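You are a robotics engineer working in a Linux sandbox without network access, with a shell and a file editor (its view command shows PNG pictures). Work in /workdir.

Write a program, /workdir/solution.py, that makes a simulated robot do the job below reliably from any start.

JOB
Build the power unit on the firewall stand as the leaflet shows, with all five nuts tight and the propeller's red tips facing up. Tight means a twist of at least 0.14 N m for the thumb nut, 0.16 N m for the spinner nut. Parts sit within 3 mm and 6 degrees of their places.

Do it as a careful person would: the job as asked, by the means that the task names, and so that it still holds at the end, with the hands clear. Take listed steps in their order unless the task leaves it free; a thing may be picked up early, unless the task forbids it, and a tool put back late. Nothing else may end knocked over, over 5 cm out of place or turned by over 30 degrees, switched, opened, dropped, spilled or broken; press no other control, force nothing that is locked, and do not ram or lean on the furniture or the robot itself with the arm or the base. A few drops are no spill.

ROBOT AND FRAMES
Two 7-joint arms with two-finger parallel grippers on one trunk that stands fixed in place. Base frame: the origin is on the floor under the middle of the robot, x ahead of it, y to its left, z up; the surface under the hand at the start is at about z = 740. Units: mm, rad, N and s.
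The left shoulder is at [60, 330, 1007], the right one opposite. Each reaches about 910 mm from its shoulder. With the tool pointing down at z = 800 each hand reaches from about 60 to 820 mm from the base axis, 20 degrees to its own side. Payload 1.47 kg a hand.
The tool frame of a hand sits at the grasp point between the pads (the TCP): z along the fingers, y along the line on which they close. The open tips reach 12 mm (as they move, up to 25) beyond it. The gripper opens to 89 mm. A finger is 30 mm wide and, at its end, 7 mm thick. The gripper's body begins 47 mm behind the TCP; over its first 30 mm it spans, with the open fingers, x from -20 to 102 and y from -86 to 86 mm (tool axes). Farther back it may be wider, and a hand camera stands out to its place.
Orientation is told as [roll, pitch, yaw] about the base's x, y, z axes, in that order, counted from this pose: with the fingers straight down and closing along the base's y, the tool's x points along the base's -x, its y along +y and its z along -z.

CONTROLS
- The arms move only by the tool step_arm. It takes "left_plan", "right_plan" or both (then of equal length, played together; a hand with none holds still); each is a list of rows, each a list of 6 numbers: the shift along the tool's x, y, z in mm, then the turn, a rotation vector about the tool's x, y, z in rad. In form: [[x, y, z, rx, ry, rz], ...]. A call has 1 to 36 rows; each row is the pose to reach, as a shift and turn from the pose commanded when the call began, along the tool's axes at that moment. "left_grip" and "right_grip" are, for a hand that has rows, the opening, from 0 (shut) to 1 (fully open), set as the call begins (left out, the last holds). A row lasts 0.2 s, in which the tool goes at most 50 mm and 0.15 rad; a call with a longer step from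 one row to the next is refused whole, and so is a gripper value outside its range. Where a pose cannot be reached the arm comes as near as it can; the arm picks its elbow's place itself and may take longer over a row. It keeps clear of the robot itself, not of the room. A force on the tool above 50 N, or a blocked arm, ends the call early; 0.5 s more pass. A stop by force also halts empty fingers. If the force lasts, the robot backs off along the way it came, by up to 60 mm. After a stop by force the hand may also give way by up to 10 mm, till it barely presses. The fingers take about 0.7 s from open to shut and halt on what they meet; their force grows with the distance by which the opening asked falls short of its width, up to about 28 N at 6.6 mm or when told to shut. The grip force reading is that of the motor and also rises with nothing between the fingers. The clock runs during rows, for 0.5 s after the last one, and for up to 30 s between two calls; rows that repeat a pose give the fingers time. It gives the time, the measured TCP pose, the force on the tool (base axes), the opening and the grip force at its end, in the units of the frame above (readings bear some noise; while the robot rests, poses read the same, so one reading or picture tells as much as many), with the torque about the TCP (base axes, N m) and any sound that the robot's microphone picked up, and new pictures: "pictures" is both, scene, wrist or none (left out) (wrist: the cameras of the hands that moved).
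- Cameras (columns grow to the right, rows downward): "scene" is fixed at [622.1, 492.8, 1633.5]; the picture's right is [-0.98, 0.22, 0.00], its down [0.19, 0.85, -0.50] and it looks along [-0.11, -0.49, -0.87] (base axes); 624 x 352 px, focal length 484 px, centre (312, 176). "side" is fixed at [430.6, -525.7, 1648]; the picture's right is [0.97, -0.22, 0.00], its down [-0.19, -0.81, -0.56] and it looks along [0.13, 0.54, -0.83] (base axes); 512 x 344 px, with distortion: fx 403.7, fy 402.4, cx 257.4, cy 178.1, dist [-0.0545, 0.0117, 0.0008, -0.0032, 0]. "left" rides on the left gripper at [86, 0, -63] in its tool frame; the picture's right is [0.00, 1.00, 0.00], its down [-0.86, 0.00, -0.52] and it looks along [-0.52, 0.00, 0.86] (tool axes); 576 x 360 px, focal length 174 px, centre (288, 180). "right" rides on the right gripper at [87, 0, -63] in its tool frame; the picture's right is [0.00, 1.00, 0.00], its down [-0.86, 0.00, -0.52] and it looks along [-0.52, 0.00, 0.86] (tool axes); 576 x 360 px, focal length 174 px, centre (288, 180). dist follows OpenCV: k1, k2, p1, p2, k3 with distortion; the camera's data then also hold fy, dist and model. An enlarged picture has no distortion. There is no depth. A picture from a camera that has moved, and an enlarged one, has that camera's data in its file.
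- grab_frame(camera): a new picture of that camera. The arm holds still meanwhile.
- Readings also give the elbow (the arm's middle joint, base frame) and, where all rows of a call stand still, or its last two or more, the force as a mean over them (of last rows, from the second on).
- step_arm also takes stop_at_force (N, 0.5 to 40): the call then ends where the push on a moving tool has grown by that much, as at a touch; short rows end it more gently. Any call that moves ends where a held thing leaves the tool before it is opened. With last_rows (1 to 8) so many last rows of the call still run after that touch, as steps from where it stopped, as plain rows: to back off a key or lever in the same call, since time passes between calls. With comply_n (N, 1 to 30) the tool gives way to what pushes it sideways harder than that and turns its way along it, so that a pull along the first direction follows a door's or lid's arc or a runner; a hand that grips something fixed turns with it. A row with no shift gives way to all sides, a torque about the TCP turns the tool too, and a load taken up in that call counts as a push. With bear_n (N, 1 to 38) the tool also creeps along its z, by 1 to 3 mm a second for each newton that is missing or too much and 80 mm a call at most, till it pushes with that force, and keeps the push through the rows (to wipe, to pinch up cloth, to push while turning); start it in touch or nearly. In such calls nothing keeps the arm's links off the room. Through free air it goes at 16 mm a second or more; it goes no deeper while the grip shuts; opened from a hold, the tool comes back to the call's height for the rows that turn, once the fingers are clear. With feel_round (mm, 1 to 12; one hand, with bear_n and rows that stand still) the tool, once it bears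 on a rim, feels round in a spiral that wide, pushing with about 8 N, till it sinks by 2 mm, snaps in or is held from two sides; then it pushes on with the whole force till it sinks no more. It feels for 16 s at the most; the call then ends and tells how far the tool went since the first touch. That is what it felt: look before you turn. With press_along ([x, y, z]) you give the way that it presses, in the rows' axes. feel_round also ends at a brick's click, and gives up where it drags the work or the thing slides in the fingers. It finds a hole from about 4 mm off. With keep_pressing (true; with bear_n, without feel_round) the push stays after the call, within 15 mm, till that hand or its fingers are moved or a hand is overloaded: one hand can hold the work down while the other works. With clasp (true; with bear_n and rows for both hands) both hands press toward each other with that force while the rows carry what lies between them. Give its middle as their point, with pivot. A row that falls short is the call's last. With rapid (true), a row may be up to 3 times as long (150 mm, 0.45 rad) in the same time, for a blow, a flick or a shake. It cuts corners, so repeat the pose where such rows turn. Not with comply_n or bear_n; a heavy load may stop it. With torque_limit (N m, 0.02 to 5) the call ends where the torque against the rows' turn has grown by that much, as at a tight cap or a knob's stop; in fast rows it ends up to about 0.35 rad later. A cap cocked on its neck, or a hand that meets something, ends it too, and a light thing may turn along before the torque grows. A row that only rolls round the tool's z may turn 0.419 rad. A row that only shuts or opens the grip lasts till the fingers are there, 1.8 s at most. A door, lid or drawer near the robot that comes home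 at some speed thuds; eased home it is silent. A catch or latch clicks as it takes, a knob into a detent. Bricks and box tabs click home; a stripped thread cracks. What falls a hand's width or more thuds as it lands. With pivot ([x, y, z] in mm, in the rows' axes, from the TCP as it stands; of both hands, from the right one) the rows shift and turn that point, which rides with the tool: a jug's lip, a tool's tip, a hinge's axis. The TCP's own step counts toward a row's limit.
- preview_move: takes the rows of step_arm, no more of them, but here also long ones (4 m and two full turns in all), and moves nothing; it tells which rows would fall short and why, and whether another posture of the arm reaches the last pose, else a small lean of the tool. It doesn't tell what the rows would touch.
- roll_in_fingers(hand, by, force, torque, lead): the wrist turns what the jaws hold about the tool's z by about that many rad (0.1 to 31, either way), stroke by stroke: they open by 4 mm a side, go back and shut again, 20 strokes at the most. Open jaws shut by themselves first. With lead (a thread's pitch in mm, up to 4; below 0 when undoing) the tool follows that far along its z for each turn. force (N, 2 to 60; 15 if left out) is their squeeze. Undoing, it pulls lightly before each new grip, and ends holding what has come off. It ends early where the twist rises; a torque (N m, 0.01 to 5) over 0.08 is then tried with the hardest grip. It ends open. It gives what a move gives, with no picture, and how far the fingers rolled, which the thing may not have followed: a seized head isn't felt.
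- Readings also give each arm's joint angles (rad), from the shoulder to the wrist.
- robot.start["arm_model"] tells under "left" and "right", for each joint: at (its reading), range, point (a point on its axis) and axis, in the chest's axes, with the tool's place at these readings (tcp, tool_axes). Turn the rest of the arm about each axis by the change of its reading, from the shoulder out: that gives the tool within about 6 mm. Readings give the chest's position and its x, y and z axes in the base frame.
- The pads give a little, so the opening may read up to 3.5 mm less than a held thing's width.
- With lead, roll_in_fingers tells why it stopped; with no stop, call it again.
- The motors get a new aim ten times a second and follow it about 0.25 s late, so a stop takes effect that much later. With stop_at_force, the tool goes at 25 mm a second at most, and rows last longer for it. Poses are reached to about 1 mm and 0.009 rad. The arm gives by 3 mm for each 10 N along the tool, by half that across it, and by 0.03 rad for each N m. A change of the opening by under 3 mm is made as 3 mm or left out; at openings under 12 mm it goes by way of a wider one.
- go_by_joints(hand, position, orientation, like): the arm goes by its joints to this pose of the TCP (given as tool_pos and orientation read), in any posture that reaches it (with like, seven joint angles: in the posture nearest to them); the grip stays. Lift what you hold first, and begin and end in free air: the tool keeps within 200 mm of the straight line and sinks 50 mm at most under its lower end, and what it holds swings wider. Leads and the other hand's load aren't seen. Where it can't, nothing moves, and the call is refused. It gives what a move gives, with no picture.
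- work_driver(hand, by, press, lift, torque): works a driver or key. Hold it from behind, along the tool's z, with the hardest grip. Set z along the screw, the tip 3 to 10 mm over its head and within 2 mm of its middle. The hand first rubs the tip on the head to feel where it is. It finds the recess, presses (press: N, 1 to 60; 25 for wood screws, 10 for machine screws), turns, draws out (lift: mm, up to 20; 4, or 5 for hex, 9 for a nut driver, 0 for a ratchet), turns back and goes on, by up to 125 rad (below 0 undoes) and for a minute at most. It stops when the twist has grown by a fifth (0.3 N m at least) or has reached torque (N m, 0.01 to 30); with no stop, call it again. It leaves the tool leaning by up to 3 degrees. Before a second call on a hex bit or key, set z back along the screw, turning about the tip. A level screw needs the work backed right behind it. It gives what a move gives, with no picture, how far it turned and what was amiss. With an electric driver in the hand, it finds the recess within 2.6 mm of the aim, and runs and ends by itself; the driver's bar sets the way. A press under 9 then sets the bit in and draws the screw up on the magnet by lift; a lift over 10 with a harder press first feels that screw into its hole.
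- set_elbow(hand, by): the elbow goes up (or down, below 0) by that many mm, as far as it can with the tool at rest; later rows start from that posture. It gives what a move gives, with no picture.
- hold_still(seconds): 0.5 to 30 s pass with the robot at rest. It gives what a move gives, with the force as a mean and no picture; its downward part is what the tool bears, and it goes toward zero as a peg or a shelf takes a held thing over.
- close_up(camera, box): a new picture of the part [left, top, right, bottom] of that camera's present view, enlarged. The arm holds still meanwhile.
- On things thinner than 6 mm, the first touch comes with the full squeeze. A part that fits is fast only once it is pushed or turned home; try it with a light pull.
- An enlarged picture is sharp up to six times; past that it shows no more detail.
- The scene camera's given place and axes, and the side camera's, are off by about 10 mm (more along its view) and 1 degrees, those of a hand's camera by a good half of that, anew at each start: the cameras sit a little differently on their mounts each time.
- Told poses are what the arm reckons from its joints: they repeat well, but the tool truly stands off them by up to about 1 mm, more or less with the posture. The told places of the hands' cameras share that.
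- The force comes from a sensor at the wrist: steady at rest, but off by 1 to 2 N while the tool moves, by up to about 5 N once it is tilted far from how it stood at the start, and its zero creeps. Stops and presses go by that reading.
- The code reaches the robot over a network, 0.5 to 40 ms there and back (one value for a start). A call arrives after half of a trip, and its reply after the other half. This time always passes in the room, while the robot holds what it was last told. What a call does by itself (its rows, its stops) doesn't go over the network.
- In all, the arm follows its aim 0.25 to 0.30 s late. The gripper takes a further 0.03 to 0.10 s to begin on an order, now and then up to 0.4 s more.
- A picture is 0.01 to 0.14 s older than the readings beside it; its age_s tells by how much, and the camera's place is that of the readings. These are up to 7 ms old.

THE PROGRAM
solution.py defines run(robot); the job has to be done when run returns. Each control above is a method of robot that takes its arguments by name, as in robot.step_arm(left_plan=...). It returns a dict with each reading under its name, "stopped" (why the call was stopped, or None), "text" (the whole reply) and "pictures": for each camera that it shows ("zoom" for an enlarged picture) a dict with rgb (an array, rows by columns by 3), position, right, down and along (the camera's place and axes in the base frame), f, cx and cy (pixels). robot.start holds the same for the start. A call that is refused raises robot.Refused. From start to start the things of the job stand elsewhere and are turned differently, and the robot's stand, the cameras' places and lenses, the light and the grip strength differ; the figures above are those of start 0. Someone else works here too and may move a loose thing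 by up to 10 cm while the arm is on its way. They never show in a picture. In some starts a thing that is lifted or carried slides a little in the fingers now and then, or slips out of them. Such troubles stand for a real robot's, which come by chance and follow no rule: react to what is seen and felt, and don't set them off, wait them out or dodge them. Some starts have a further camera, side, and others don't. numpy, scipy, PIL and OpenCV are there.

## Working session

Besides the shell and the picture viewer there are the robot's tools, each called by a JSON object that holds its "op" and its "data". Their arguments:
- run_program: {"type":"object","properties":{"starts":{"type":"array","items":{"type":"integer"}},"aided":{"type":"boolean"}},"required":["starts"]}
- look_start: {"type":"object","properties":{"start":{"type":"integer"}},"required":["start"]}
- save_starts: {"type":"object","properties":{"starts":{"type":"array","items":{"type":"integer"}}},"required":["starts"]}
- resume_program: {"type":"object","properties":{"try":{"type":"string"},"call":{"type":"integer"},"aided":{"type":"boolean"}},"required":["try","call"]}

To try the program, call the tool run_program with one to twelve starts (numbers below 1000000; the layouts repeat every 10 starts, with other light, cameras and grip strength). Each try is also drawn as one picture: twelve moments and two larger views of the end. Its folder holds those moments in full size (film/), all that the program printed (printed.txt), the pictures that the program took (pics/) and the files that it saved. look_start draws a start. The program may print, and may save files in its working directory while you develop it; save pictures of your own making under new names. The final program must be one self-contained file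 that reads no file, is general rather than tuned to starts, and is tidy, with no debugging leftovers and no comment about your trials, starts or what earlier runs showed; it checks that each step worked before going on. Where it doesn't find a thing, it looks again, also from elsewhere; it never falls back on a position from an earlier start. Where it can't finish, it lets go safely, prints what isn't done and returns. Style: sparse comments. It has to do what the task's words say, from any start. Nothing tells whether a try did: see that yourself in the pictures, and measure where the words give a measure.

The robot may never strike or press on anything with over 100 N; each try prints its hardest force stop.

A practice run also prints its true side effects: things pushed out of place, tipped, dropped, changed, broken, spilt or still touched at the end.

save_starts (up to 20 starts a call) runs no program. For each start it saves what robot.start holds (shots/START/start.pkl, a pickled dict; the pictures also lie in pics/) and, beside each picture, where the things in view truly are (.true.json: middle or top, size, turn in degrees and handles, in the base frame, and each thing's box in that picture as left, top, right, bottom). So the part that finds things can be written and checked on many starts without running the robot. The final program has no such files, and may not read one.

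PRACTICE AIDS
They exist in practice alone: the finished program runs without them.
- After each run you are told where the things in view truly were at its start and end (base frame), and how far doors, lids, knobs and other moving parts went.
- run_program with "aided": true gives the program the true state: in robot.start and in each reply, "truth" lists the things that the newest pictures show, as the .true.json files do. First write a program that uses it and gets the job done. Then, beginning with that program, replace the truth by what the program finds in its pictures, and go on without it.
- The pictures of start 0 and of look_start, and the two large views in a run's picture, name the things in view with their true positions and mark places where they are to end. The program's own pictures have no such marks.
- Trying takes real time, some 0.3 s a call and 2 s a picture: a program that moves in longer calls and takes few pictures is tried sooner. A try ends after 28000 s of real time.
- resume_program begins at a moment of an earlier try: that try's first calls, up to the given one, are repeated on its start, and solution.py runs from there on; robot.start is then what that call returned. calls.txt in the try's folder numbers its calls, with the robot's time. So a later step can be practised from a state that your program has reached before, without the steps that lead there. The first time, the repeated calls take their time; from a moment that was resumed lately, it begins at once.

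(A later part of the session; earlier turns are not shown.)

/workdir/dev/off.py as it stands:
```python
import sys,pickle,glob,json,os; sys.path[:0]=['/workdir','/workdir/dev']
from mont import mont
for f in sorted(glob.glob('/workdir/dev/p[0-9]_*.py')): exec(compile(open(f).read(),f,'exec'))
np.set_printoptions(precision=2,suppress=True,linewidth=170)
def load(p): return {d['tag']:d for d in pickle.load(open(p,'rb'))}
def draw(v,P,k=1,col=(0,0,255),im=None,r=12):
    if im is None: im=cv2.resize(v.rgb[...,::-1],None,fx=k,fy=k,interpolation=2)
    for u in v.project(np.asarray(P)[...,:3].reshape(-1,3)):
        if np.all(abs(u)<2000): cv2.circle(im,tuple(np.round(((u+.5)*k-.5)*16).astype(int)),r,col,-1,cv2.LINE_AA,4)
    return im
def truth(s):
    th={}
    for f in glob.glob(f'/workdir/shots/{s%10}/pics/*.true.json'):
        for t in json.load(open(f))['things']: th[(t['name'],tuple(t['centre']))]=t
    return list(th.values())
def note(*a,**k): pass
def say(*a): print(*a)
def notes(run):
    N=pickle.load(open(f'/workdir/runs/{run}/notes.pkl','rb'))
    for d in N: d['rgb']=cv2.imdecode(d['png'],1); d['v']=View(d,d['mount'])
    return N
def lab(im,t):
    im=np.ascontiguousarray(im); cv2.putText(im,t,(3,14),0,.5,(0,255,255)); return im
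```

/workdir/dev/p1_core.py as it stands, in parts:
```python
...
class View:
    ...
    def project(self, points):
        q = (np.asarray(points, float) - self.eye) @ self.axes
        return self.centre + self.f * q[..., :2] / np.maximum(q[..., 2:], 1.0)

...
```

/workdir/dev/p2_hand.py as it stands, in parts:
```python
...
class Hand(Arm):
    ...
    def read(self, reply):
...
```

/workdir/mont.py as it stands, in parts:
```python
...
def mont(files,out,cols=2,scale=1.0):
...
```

```bash
cd /workdir/dev; cat ../mont.py; cat fake.py t_fake.py; python3 - <<'E'
from off import *
N=notes('010_start20')
for d in N: print(d['tag'],d['n'],d['rgb'].shape,round(d['f']),d.get('truth',{}).get('name','') if d.get('truth') else '')
for t in truth(0): print(t)
E
```

```text
import sys,cv2,numpy as np
def mont(files,out,cols=2,scale=1.0):
    ims=[cv2.imread(f) if isinstance(f,str) else f for f in files]
    ims=[cv2.resize(i,None,fx=scale,fy=scale,interpolation=cv2.INTER_CUBIC if scale>1 else cv2.INTER_AREA) for i in ims]
    h=max(i.shape[0] for i in ims); w=max(i.shape[1] for i in ims)
    rows=(len(ims)+cols-1)//cols
    M=np.zeros((rows*h,cols*w,3),np.uint8)
    for k,i in enumerate(ims):
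        r,c=divmod(k,cols); M[r*h:r*h+i.shape[0],c*w:c*w+i.shape[1]]=i
        if isinstance(files[k],str): cv2.putText(M,files[k].split('/')[-1][:-4],(c*w+3,r*h+14),0,0.45,(0,255,255),1)
    cv2.imwrite(out,M)
if __name__=='__main__':
    mont(sys.argv[4:],sys.argv[1],int(sys.argv[2]),float(sys.argv[3]))
# a kinematic stand-in for the robot, to shake out errors in the planning code
from off import *
class Fake:
    class Refused(Exception): pass
    def __init__(s,n):
        s.start=pickle.load(open(f'/workdir/shots/{n}/start.pkl','rb')); s.st=dict(s.start); s.start['truth']=truth(n)
        s.arms={h:Arm(s.start,h) for h in('left','right')}
    def set(s,h,q):
        t,R,_,_=s.arms[h].frames(q); s.st=dict(s.st); s.st[h+'_tool_pos']=t; s.st[h+'_orientation']=Rotation.from_matrix(R@STRAIGHT_DOWN).as_euler('xyz'); s.st[h+'_joint angles']=q
    def go_by_joints(s,hand,position,orientation,like): s.set(hand,np.array(like)); return s.st
    def step_arm(s,**k):
        for h in s.arms:
            if h+'_plan' in k:
                q=np.array(s.st[h+'_joint angles']); t,R,_,_=s.arms[h].frames(q); assert len(k[h+'_plan'])<=36
                for r in k[h+'_plan']:
                    A=R@rot(r[3:]); q2=s.arms[h].solve(np.r_[t+R@r[:3],bearing(A[:,1])-np.pi/2,np.arctan2(A[2,0],-A[2,2])],q)
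                    if q2 is None: print('SHORT')
                    else: q=q2
                s.set(h,q)
                if h+'_grip' in k: s.st[h+'_opening']=89*k[h+'_grip']
        return s.st
    def close_up(s,camera,box): return dict(pictures=dict(zoom=s.start['pictures'][camera]))
    def grab_frame(s,camera): return s.start
from fake import *
import time
exec(open('dbg.py').read()); exec(open(sys.argv[1]).read())
Part.fit=lambda *a,**k:1.0
def lc(self,hand): hand.stand=self.stand=np.r_[ST,0,0.]
Cell.learn_camera=lc
STANDS={0:(690,0),2:(740,0),6:(740,0),9:(690,-150)}
_g=Hand.grip
def grip(self,o):
    _g(self,o)
    if o in(0,89): self.robot.r.st[self.name+'_opening']=self.opening=W
Hand.grip=grip
_t=Handler.take
def take(self,g):
    global W; W=g.width; _t(self,g)
Handler.take=take
for n in map(int,sys.argv[2:]):
    ST=STANDS.get(n%10,(690,-50))
    r=Spy(Fake(n)); r.truth=r.start['truth']; t0=time.time(); main(r); print('time',time.time()-t0)
calib 5 (360, 576, 3) 374 
calib 8 (360, 576, 3) 326 
calib 11 (360, 576, 3) 472 
calib 14 (360, 576, 3) 342 
calib 17 (360, 576, 3) 324 
calib 20 (360, 576, 3) 381 
pano 26 (720, 1152, 3) 521 
wide 27 (360, 576, 3) 174 
pano 33 (720, 1152, 3) 521 
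wide 34 (360, 576, 3) 174 
zoom 35 (360, 576, 3) 1042 speed controller
zoom 36 (360, 576, 3) 1042 standoff
zoom 37 (360, 576, 3) 1042 thumb nut
zoom 38 (360, 576, 3) 1042 thumb nut
calib 43 (360, 576, 3) 382 
calib 46 (360, 576, 3) 325 
calib 49 (360, 576, 3) 469 
calib 52 (360, 576, 3) 341 
calib 55 (360, 576, 3) 324 
calib 58 (360, 576, 3) 382 
pano 64 (720, 1152, 3) 521 
wide 65 (360, 576, 3) 174 
zoom 66 (360, 576, 3) 1042 standoff
zoom 67 (360, 576, 3) 1042 propeller driver
zoom 68 (360, 576, 3) 1042 spinner nut
pano 74 (720, 1152, 3) 521 
wide 75 (360, 576, 3) 174 
zoom 76 (360, 576, 3) 1042 standoff
zoom 77 (360, 576, 3) 1042 standoff
zoom 78 (360, 576, 3) 1042 standoff
zoom 79 (360, 576, 3) 1042 propeller washer
zoom 80 (360, 576, 3) 1042 thumb nut
zoom 81 (360, 576, 3) 1042 thumb nut
{'name': 'speed controller', 'centre': [534.0, 211.0, 747.0], 'size': [55.0, 27.0, 15.0], 'yaw': 26.0, 'tilt': 0, 'foot_top_z': [740.0, 755.0], 'box': [278, 159, 296, 180]}
{'name': 'standoff', 'centre': [447.0, -150.0, 752.0], 'size': [14.0, 14.0, 25.0], 'yaw': 146.0, 'tilt': 0, 'foot_top_z': [740.0, 765.0], 'box': [122, 136, 137, 145]}
{'name': 'standoff', 'centre': [589.0, -212.0, 752.0], 'size': [14.0, 14.0, 25.0], 'yaw': 147.0, 'tilt': 0, 'foot_top_z': [740.0, 765.0], 'box': [126, 187, 139, 196]}
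{'name': 'standoff', 'centre': [475.0, 168.0, 752.0], 'size': [14.0, 14.0, 25.0], 'yaw': 7.0, 'tilt': 0, 'foot_top_z': [740.0, 765.0], 'box': [266, 145, 272, 154]}
{'name': 'standoff', 'centre': [431.0, -51.0, 752.0], 'size': [14.0, 14.0, 25.0], 'yaw': -56.0, 'tilt': 0, 'foot_top_z': [740.0, 765.0], 'box': [164, 128, 177, 137]}
{'name': 'outrunner motor', 'centre': [747.0, -180.0, 786.0], 'size': [104.0, 104.0, 93.0], 'yaw': -107.0, 'tilt': 0, 'foot_top_z': [740.0, 833.0], 'box': [148, 215, 185, 255]}
{'name': 'round cowl', 'centre': [697.0, 182.0, 784.0], 'size': [157.0, 154.0, 88.0], 'yaw': 29.0, 'tilt': 0, 'foot_top_z': [740.0, 828.0], 'box': [250, 195, 305, 252]}
{'name': 'propeller driver', 'centre': [740.0, -323.0, 745.0], 'size': [28.0, 28.0, 10.0], 'yaw': 77.0, 'tilt': 0, 'foot_top_z': [740.0, 750.0], 'box': [116, 225, 127, 234]}
{'name': 'wooden propeller', 'centre': [630.0, -275.0, 768.0], 'size': [26.0, 280.0, 12.0], 'yaw': -90.0, 'tilt': 0, 'foot_top_z': [762.0, 774.0], 'box': [79, 161, 137, 241]}
{'name': 'propeller washer', 'centre': [501.0, -96.0, 758.0], 'size': [26.0, 26.0, 4.0], 'yaw': -90.0, 'tilt': 0, 'foot_top_z': [756.0, 760.0], 'box': [155, 157, 167, 167]}
{'name': 'thumb nut', 'centre': [443.0, -110.0, 746.0], 'size': [20.0, 20.0, 12.0], 'yaw': 97.0, 'tilt': 0, 'foot_top_z': [740.0, 752.0], 'box': [142, 133, 155, 142]}
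{'name': 'thumb nut', 'centre': [549.0, 129.0, 749.0], 'size': [20.0, 20.0, 12.0], 'yaw': 2.0, 'tilt': 90, 'foot_top_z': [736.0, 762.0], 'box': [253, 172, 259, 180]}
{'name': 'thumb nut', 'centre': [361.0, -31.0, 746.0], 'size': [20.0, 20.0, 12.0], 'yaw': -170.0, 'tilt': 0, 'foot_top_z': [740.0, 752.0], 'box': [163, 93, 177, 104]}
{'name': 'thumb nut', 'centre': [392.0, 131.0, 746.0], 'size': [20.0, 20.0, 12.0], 'yaw': 23.0, 'tilt': 0, 'foot_top_z': [740.0, 752.0], 'box': [245, 107, 254, 118]}
{'name': 'spinner nut', 'centre': [623.0, -164.0, 752.0], 'size': [27.0, 27.0, 37.0], 'yaw': 12.0, 'tilt': 107, 'foot_top_z': [732.0, 772.0], 'box': [147, 193, 161, 206]}
{'name': 'peg board', 'centre': [525.0, 0.0, 749.0], 'size': [236.0, 90.0, 18.0], 'yaw': -90.0, 'tilt': 0, 'foot_top_z': [740.0, 758.0], 'box': [152, 150, 253, 184]}
```

View /workdir/start0/pics/000_scene.png

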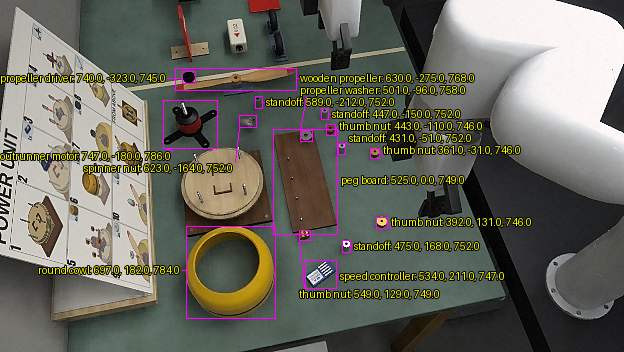

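```bash
cd /workdir/dev; python3 - <<'E'
from off import *
N=[d for d in notes('010_start20') if d['tag']=='pano']
mont([d['rgb'][...,::-1] for d in N],'/tmp/m.png',2,0.8)
E
```

```text
(no output)
```

View /tmp/m.png

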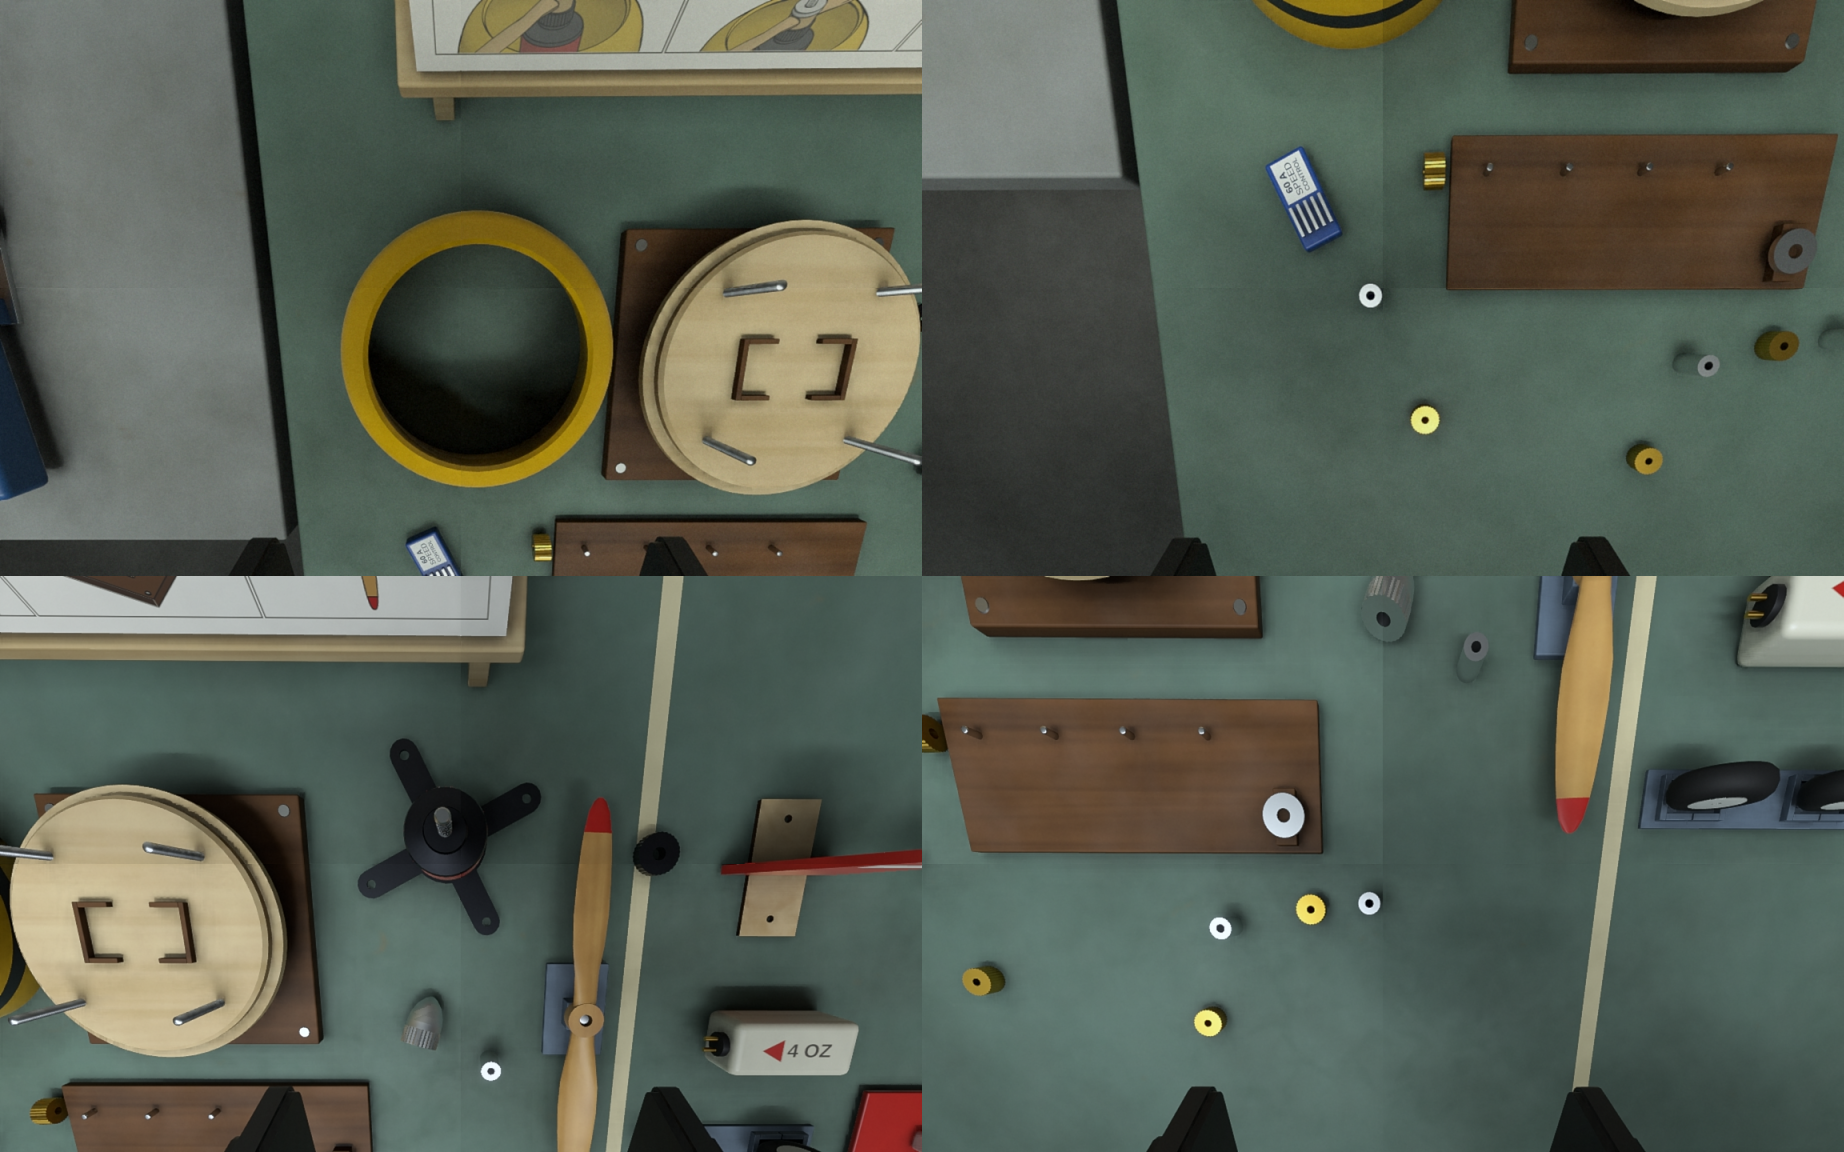

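```bash
cd /workdir/dev; cat > pano.py <<'E'
from off import *
ims=[]
for s in sys.argv[2:]:
    ims+=[lab(cv2.resize(d['rgb'][...,::-1],None,fx=.42,fy=.42,interpolation=3),s) for d in notes(f'{sys.argv[1]}_start{s}') if d['tag']=='pano']
mont(ims,'/tmp/m.png',4)
E
python3 pano.py 010 21 22 23 24 25; cp /tmp/m.png /tmp/m1.png; python3 pano.py 010 26 27 28 29 32
```

```text
(no output)
```

View /tmp/m1.png

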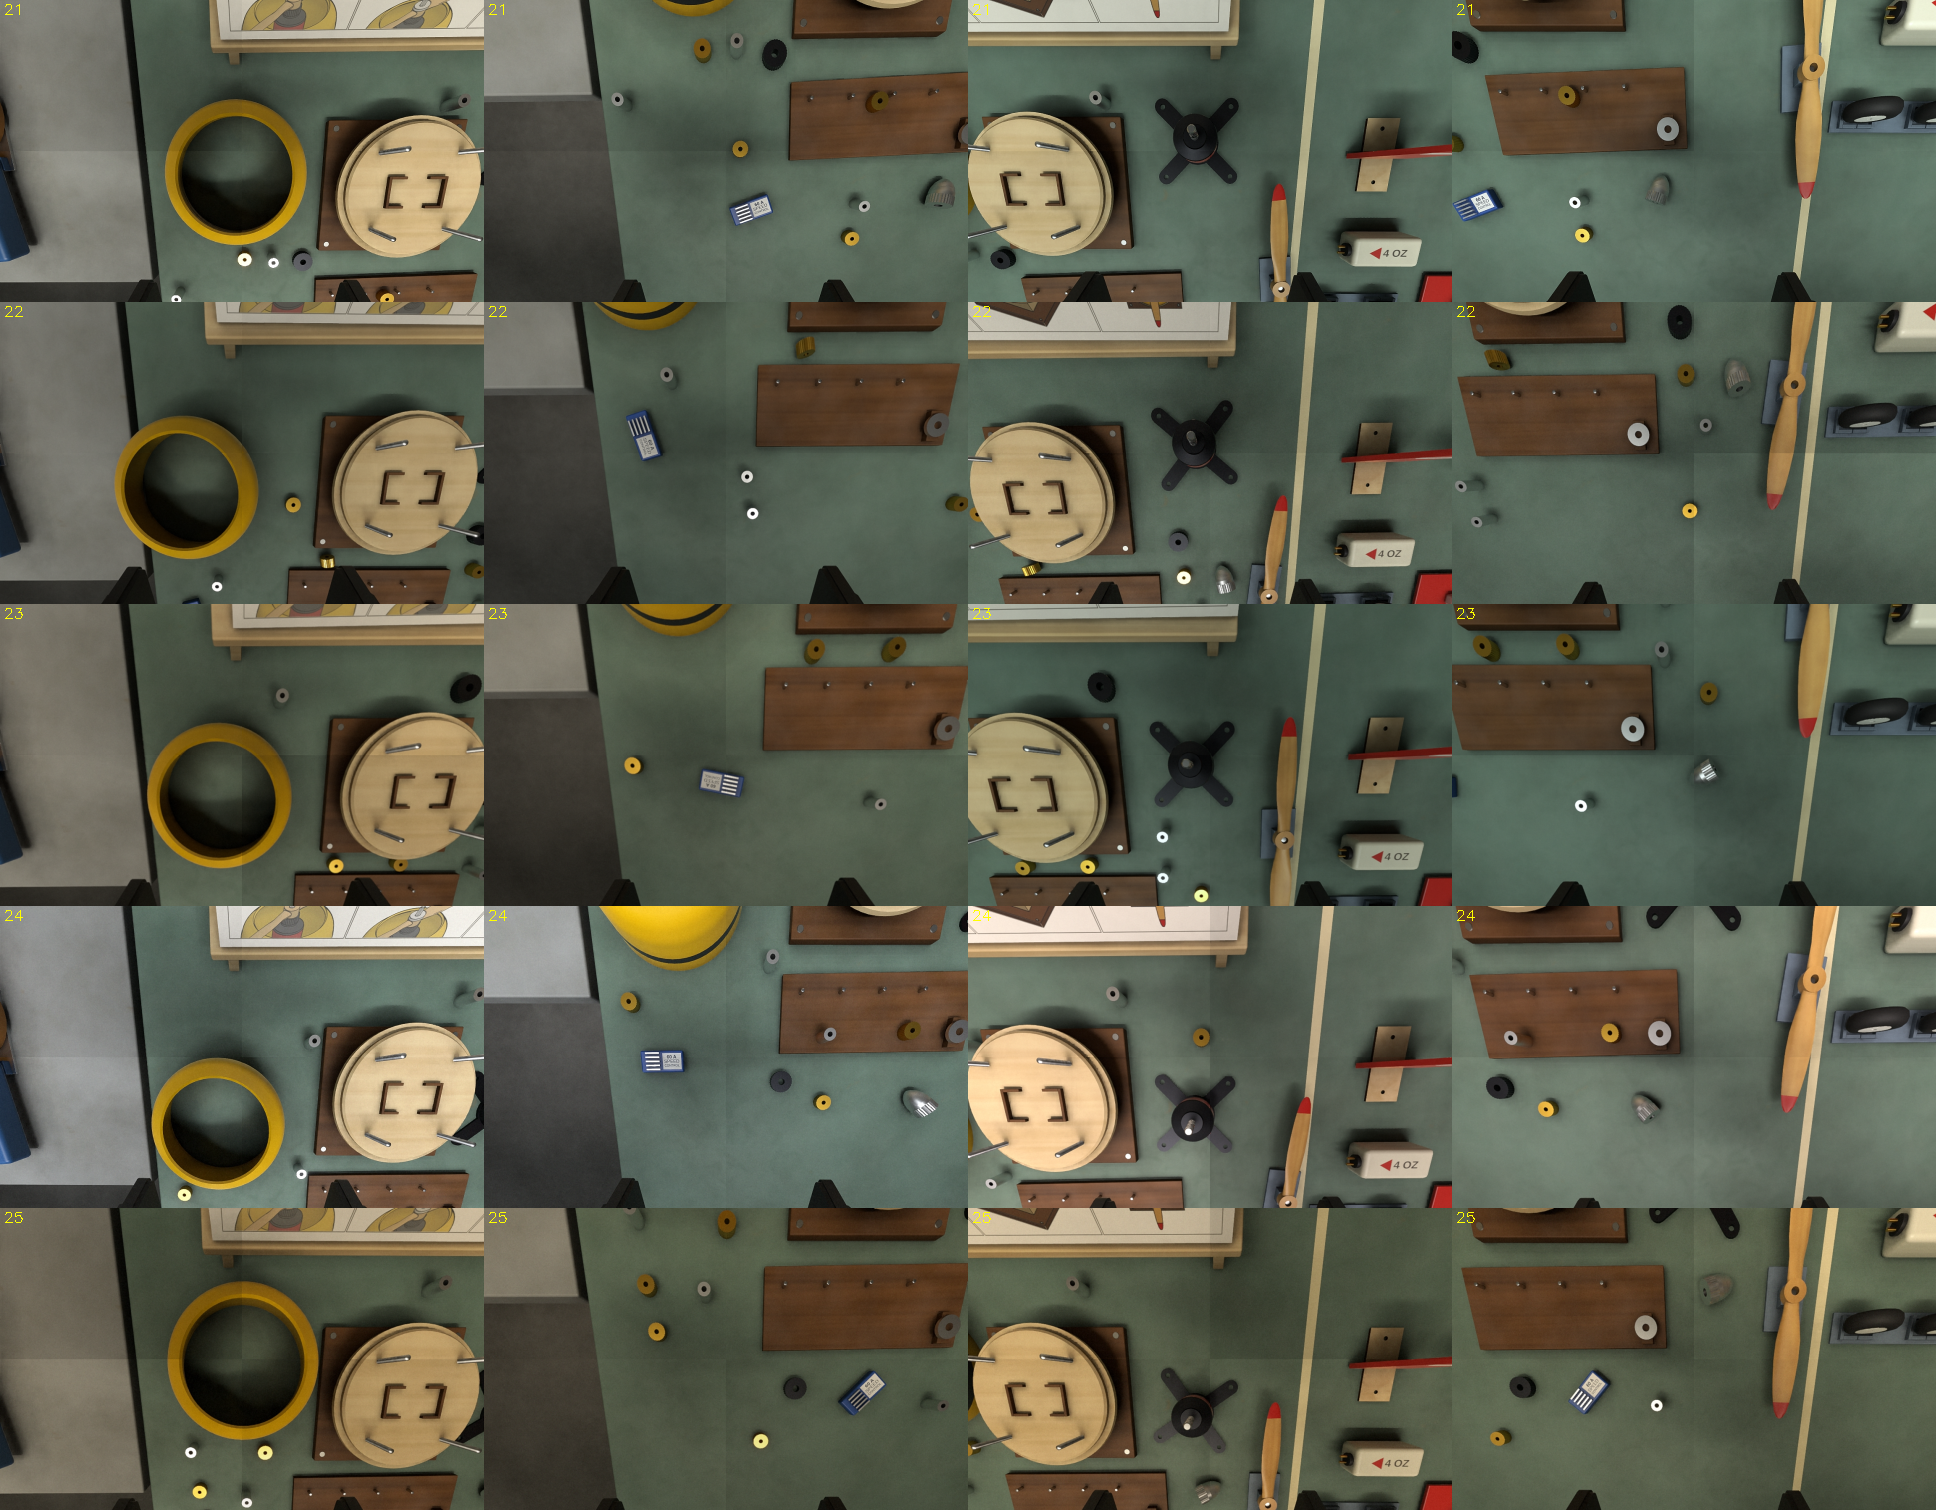

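View /tmp/m.png

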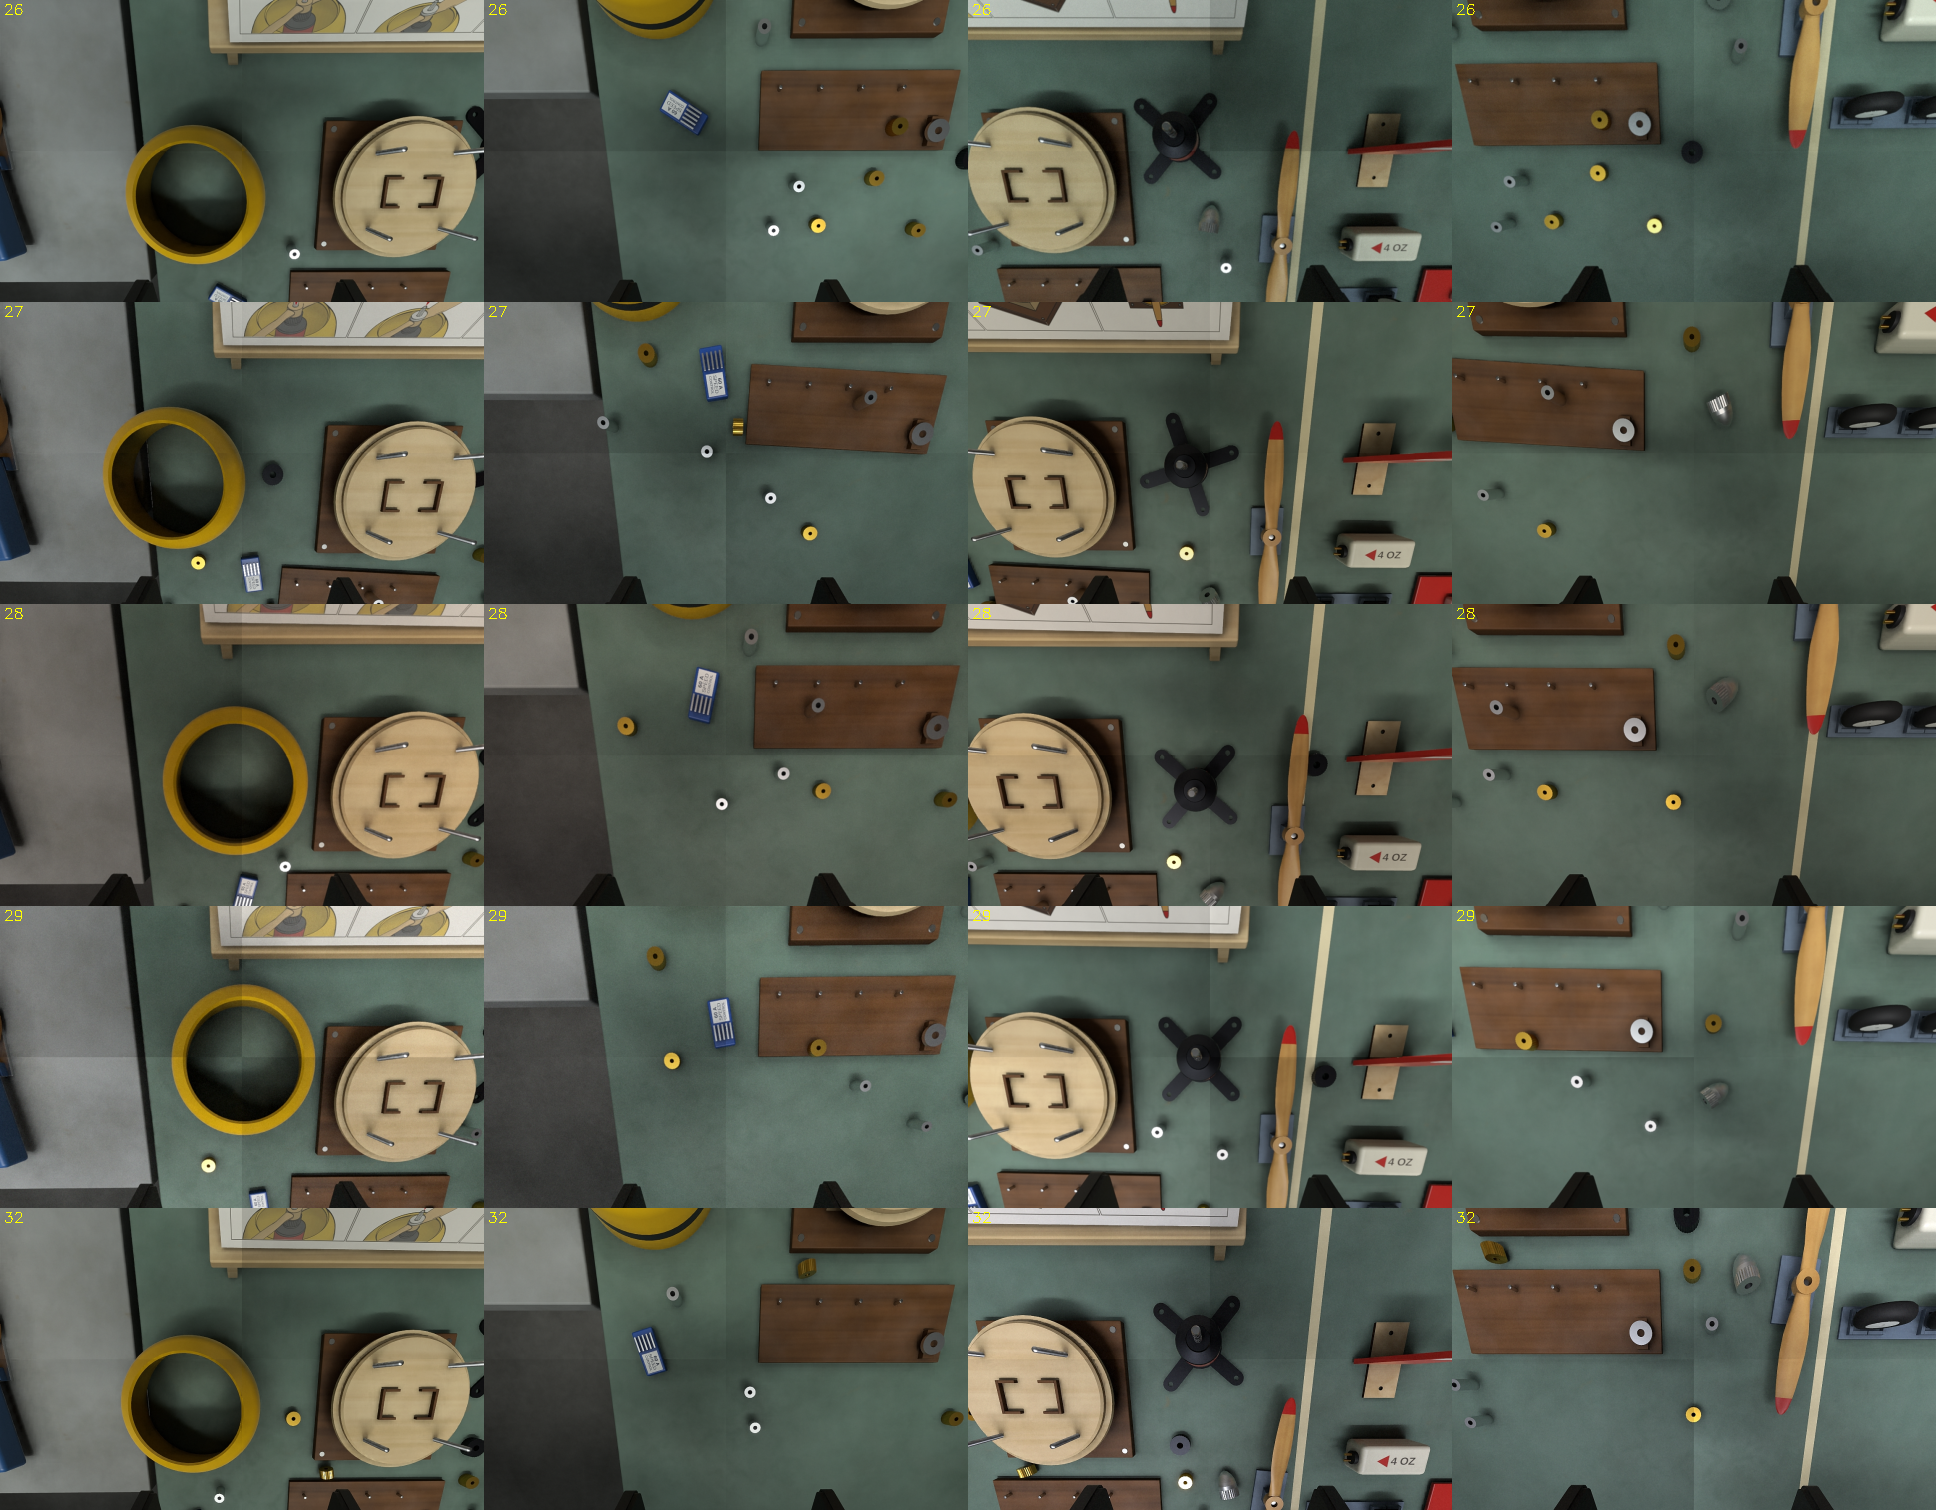

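```bash
cd /workdir/dev; python3 - <<'E'
from off import *
ims=[]
for s in [20,21,22,23,24,25,26,27,28,29,30,32]:
    for d in notes(f'010_start{s}'):
        if d['tag']=='zoom' and (d['truth']['tilt']>20 or (d['truth']['name']=='propeller driver')):
            u=d['v'].project(np.array(d['truth']['centre'])); im=cv2.getRectSubPix(d['rgb'],(200,200),tuple(map(float,u)))[...,::-1]
            ims.append((d['truth']['name'],lab(im,f"{s} t{d['truth']['tilt']} y{d['truth']['yaw']:.0f}")))
ims.sort(key=lambda a:a[0])
mont([i for _,i in ims],'/tmp/m.png',8)
E
```

```text
(no output)
```

View /tmp/m.png

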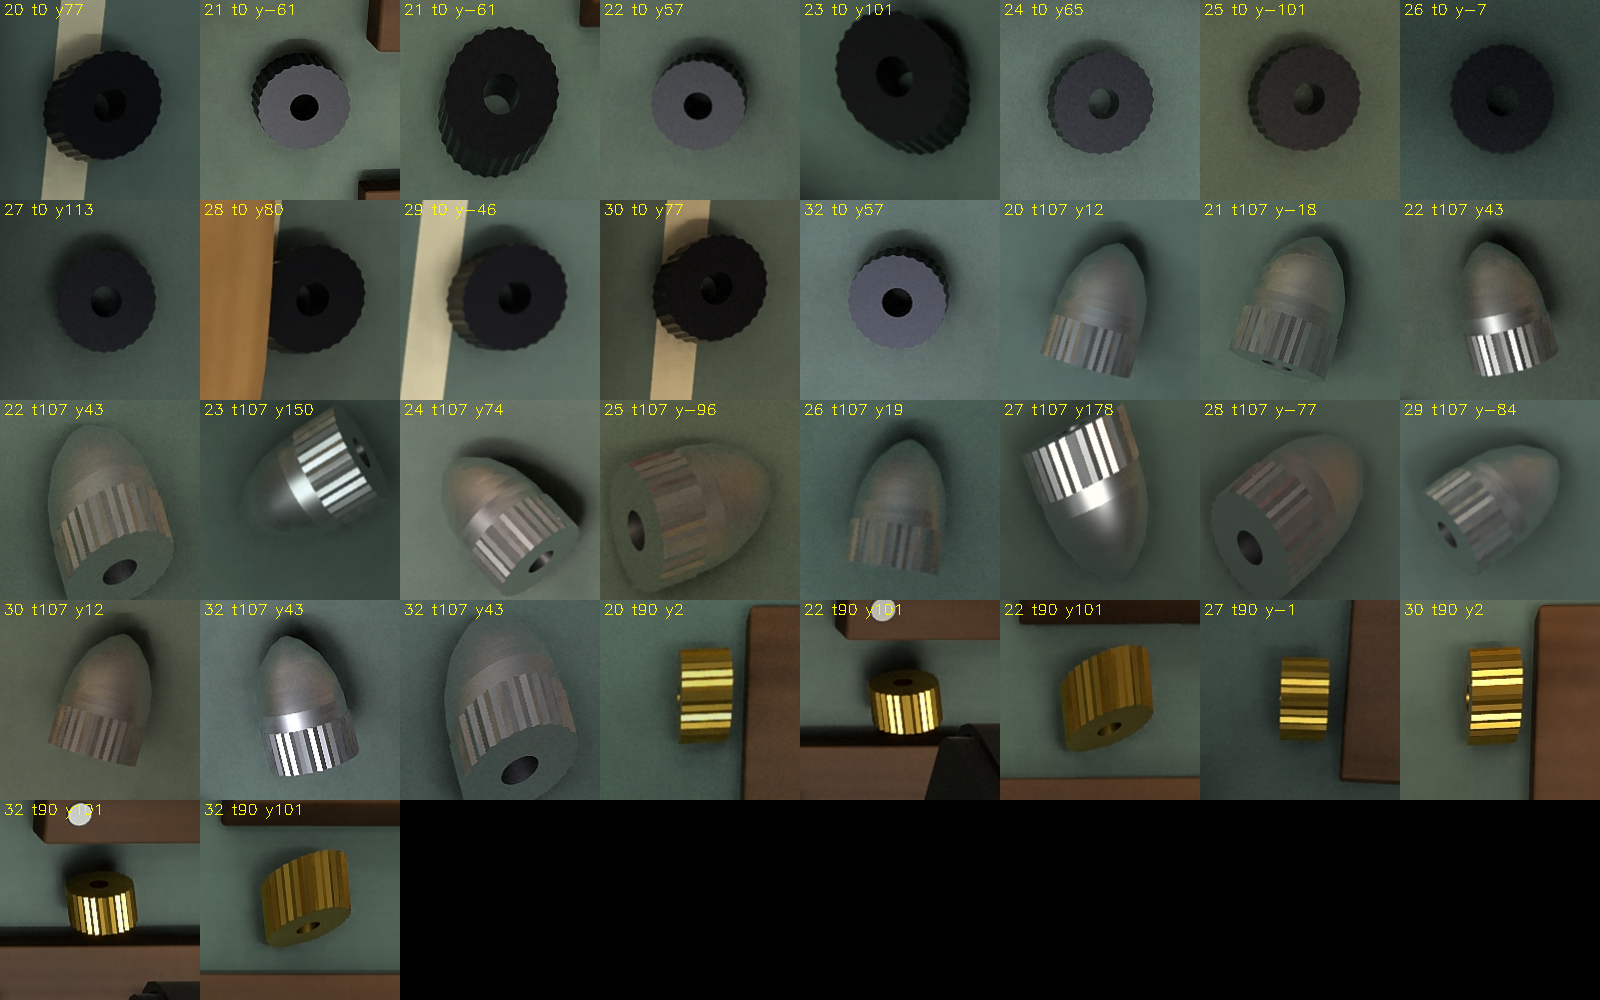

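```bash
cd /workdir/dev; ls ../runs; python3 - <<'E'
from off import *
for r in glob.glob('/workdir/runs/009*'):
    C=pickle.load(open(r+'/calls.pkl','rb')); print(r,len(C))
r=[r for r in glob.glob('/workdir/runs/009*') if '  st ' in open(r+'/printed.txt').read()][0]
C=pickle.load(open(r+'/calls.pkl','rb'))
i0=[i for i,c in enumerate(C) if 'torque_limit' in c[1]]
print(C[i0[3]][2]['text']); print(C[i0[3]][2].keys())
for i in range(i0[0]-4,i0[-1]+3):
    n,a,b=C[i]; h='left' if 'left_plan' in a else 'right'
    if n=='step_arm': print(i,a.get(h+'_grip'),'T' if 'torque_limit' in a else ' ',np.array(b[h+'_force']),np.array(b[h+'_ft_torque'])*100,b[h+'_opening'],b[h+'_grip_force'],round(b[h+'_orientation'][2],2),(b['stopped'] or '')[:100])
E
```

```text
002_start0
003_start4
004_start2
005_start2
005_start6
005_start7
006_start0
007_start0
007_start6
008_start0
008_start6
009_start0
009_start8
010_start20
010_start21
010_start22
010_start23
010_start24
010_start25
010_start26
010_start27
010_start28
010_start29
010_start30
010_start32
/workdir/runs/009_start8 253
/workdir/runs/009_start0 293
time_s: 297.1
left_tool_pos: [648.1, 43.2, 856.3]
left_orientation: [0.01, 0.505, 1.087]
left_force: [-1.2, 0.8, -0.1]
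left_mean force: [-1.11, 0.73, -0.29]
left_ft_torque: [-0.04, 0.08, 0.0]
left_opening: 18.8
left_grip_force: 28.2
left_joint angles: [-0.276, 1.133, 1.065, 1.169, -0.433, 1.265, -1.497]
left_elbow: [338.2, 361.1, 1107.9]
right_tool_pos: [389.6, -390.3, 1027.0]
right_orientation: [-0.002, 0.0, 2.962]
right_force: [-0.6, -0.1, -1.2]
right_mean force: [-0.53, -0.07, -0.85]
right_ft_torque: [0.03, -0.09, 0.0]
right_opening: 64.5
right_grip_force: 0.1
right_joint angles: [-0.171, -0.49, -0.009, 2.332, -0.003, 1.3, 0.002]
right_elbow: [-31.0, -315.1, 1290.0]
left joints allow a turn about the tool's z of: [1.745, -5.061]
chest position: [0.0, -0.0, 1007.1]
chest axes: [[1.0, 0.0, 0.0], [0.0, 1.0, 0.0], [0.0, 0.0, 1.0]]
dict_keys(['stopped', 'text', 'time_s', 'left_tool_pos', 'left_orientation', 'left_force', 'left_mean force', 'left_ft_torque', 'left_opening', 'left_grip_force', 'left_joint angles', 'left_elbow', 'right_tool_pos', 'right_orientation', 'right_force', 'right_mean force', 'right_ft_torque', 'right_opening', 'right_grip_force', 'right_joint angles', 'right_elbow', "left joints allow a turn about the tool's z of", 'chest position', 'chest axes'])
205 None   [ 0.  -0.1 -0.5] [ 1. -3.  1.] 18.5 27.7 -2.19 
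206 None   [-0.3  0.  -0.6] [ 0. -7. -1.] 18.5 27.7 -2.2 
207 None   [-0.3 -1.4 -0.8] [ 6. -4.  2.] 18.5 28.0 -2.2 
208 None T [ 0.  -3.8 -0.2] [-17.   7.   0.] 18.5 27.4 1.07 
209 0.3101123595505618   [0.4 0.3 0. ] [ 0.  6. -1.] 27.5 0.0 1.08 
211 None   [-0.2  0.   0.4] [1. 0. 2.] 27.5 0.1 1.08 
212 0.3101123595505618   [-0.2 -0.5 -0.2] [ 4. -4.  1.] 27.5 0.0 -2.2 
213 0.0 T [ 1.4 -4.3 -0.1] [-8. 18. -2.] 18.5 28.0 1.08 
214 0.3101123595505618   [-0.2 -0.4 -0.3] [ 3. -6. -1.] 27.5 0.1 -2.19 
215 0.0 T [-2.1 -2.6  2. ] [-4. 15. -1.] 18.5 28.2 1.09 
216 0.3101123595505618   [-0.3  0.  -0.5] [ 4. -6.  1.] 27.5 0.1 -2.19 
217 0.0 T [-1.2  0.8 -0.1] [-4.  8.  0.] 18.8 28.2 1.09 
218 0.3101123595505618   [-0.5  0.2  0. ] [-1. -8.  1.] 27.5 0.1 -2.19 
219 0.0 T [ 2.1 -4.2 -0.2] [-5.  9.  3.] 18.5 27.8 1.07 
220 0.3101123595505618   [ 0.  -0.3 -0.8] [ 5. -6.  0.] 27.5 0.0 -2.2 
221 0.0 T [-0.4 -3.8 -0.3] [-9. 16.  0.] 18.5 27.9 1.09 
222 0.3101123595505618   [-0.3 -0.5 -0.3] [ 5. -8.  0.] 27.5 0.1 -2.19 
223 0.0 T [-0.6 -2.1  0.2] [-14.   7.   2.] 18.5 27.4 1.09 
224 0.3101123595505618   [-0.2  0.  -0.3] [ 0. -1.  0.] 27.5 0.1 -2.19 
225 0.0 T [ 1.9 -3.3  0.2] [-6.  9. -3.] 18.5 27.7 1.08 
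226 0.3101123595505618   [ 0.1 -0.5 -0.6] [ 7. -2.  3.] 27.5 0.1 -2.2 
227 0.0 T [-1.8 -1.1  0.4] [ 1. 17. -2.] 18.5 27.7 1.09 
228 0.3101123595505618   [-0.3  0.3 -0.1] [-3. -6.  1.] 27.5 0.1 -2.2 
229 0.0 T [ 3.6 -2.6 -0.2] [-12.  -5.   1.] 18.5 27.4 1.08 
230 0.3101123595505618   [ 0.  -0.2  0. ] [-1. -1.  1.] 27.5 0.1 -2.2 
231 0.0 T [-2.7 -1.   0.5] [-4. 16. -1.] 18.5 28.0 1.09 
232 0.3101123595505618   [ 0.1 -0.3 -0.4] [ 4. -2.  2.] 27.5 0.0 -2.19 
233 0.0 T [-0.7 -2.7 -0.1] [-3. 13. -1.] 18.5 27.8 1.08 
234 0.3101123595505618   [0.  0.3 0. ] [-2. -1.  1.] 27.5 0.0 -2.2 
235 0.0 T [-0.6 -1.9  2. ] [-12.  13.  15.] 18.8 28.6 1.09 
236 0.3101123595505618   [ 0.  -0.2 -0.8] [ 3. -4.  0.] 28.0 0.0 -2.19 
237 0.0 T [ 0.2  0.1 -0.5] [-2.  4. -1.] 0.0 22.5 1.09 stopped in row 24 (left hand): the held thing left the tool; the commanded pose is now the measured 
238 0.3101123595505618   [ 0.1 -0.3 -0.1] [2. 0. 2.] 28.0 0.0 -2.2 
239 0.0 T [-0.3  0.2 -0.2] [-3. -5. -2.] 0.0 22.7 2.62 stopped in row 12 (left hand): the held thing left the tool; the commanded pose is now the measured 
240 0.3101123595505618   [-0.6  0.  -0.6] [  1. -10.  -2.] 28.0 0.1 -2.19 
241 0.0 T [ 0.3  0.8 -0.2] [-9.  4. -5.] 0.0 22.8 1.94 stopped in row 18 (left hand): the held thing left the tool; the commanded pose is now the measured 
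242 0.3101123595505618   [ 0.1  0.1 -0.4] [-4.  2. -3.] 28.0 0.1 1.94 
244 None   [ 0.1  0.3 -0.4] [-7.  0. -3.] 28.0 0.1 1.94 
245 None   [ 0.   0.  -0.2] [-2.  0.  0.] 28.0 0.1 1.94 
247 0.3775280898876405   [-0.2  0.2 -0.5] [-4. -6. -3.] 34.0 0.0 2.27 
249 None   [-0.6  1.   4.7] [-18.  -1.  -4.] 34.0 0.3 2.27 
250 None   [0.5 0.9 2.5] [-13.   2.  -3.] 34.0 0.1 2.27 stopped in row 1 (left hand): the force on the tool changed by as much as was asked; the commanded p
251 0.0   [ 0.2  0.2 -0.3] [-4.  2. -3.] 0.0 22.7 2.27 
252 None   [ 0.1  0.4 -0.6] [-9. -2. -4.] 0.0 22.6 2.27 
254 None   [-0.1 -0.1 -0.7] [-2. -5. -1.] 0.0 22.6 2.82 
256 None   [-0.3 -0.1 -0.1] [ 0. -6. -1.] 0.0 22.7 2.81 
257 None   [-0.1  0.1 -0.7] [-4. -4. -2.] 0.0 22.5 2.81 
258 None   [-0.3  0.2 -0.7] [-6. -8. -3.] 0.0 22.7 2.81 
259 None T [ 0.2  0.4 -0.2] [-6.  2. -2.] 0.0 23.1 1.85 
260 0.3101123595505618   [ 0.2  0.6 -0.4] [-10.   1.  -3.] 28.0 0.0 1.85 
262 None   [ 0.7 -1.4  7. ] [17. 46.  0.] 28.0 0.1 1.86 
263 0.3101123595505618   [-0.1  0.4 -0.7] [-8. -4. -4.] 28.0 0.0 2.81 
264 0.0 T [-1.3 -1.3 -0.2] [-2. 14. -4.] 4.5 27.7 1.85 
265 0.3101123595505618   [-0.1  0.  -0.2] [-2. -3. -3.] 27.2 0.0 2.81 
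266 0.0 T [-3.6  0.1  0.1] [-5. 15.  2.] 4.5 28.1 1.86 
267 0.3101123595505618   [ 0.   0.4 -0.4] [-8. -4. -5.] 27.2 0.0 2.81 
268 0.0 T [-2.2 -0.7  0.6] [-3. 17.  3.] 4.5 28.1 1.85 
269 0.3101123595505618   [ 0.1  0.1 -0.6] [-3. -2. -4.] 27.2 0.1 2.81 
270 0.0 T [-2.  -1.6  0.1] [ 0. 12. -1.] 4.5 27.8 1.85 
271 0.3101123595505618   [ 0.1  0.  -0.8] [-2. -4. -2.] 27.2 0.0 2.82 
272 0.0 T [-3.6 -0.3  1. ] [ 0. 17.  4.] 4.5 27.7 1.85 
273 0.3101123595505618   [ 0.3  0.  -0.7] [-2. -1. -4.] 27.2 0.0 2.81 
274 0.0 T [-3.3  0.1  0.6] [-3. 17.  2.] 4.5 28.0 1.86 
275 0.3101123595505618   [ 0.4  0.6 -0.5] [-11.   2.  -5.] 27.2 0.1 2.81 
276 0.0 T [-3.7 -0.6  0.3] [ 1. 19.  4.] 4.5 27.9 1.85 
277 0.3101123595505618   [-0.1  0.3 -0.4] [-6. -4. -4.] 27.2 0.0 2.81 
278 0.0 T [-6.2  0.   1.2] [-7. 18.  1.] 4.5 28.4 1.85 
279 0.3101123595505618   [-0.2  0.4 -0.8] [-6. -7. -3.] 27.2 0.0 2.81 
280 0.0 T [-5.3 -0.6  1.9] [-9. 20.  5.] 4.5 27.7 1.86 
281 0.3101123595505618   [ 0.4  0.5 -0.7] [-9.  3. -6.] 27.2 0.1 2.8 
282 0.0 T [-0.3  1.  -0.6] [-11.  -3.  -7.] 4.5 28.0 2.79 stopped in row 3 (left hand): the torque grew by the amount asked; the commanded pose is now the mea
283 0.3101123595505618   [ 0.2  0.2 -0.7] [-5. -2. -3.] 27.2 0.1 2.81 
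284 0.0 T [ 0.   0.3 -0.2] [-6. 16. -6.] 4.5 27.5 1.85 
285 0.3101123595505618   [ 0.1  0.5 -0.7] [-9. -3. -4.] 27.2 0.1 2.81 
286 0.0 T [-3.5  1.6 -0.3] [-2. 16.  4.] 4.5 27.8 1.84 
287 0.3101123595505618   [0.6 0.2 0.5] [-5. 10. -3.] 27.2 0.1 1.84 
```

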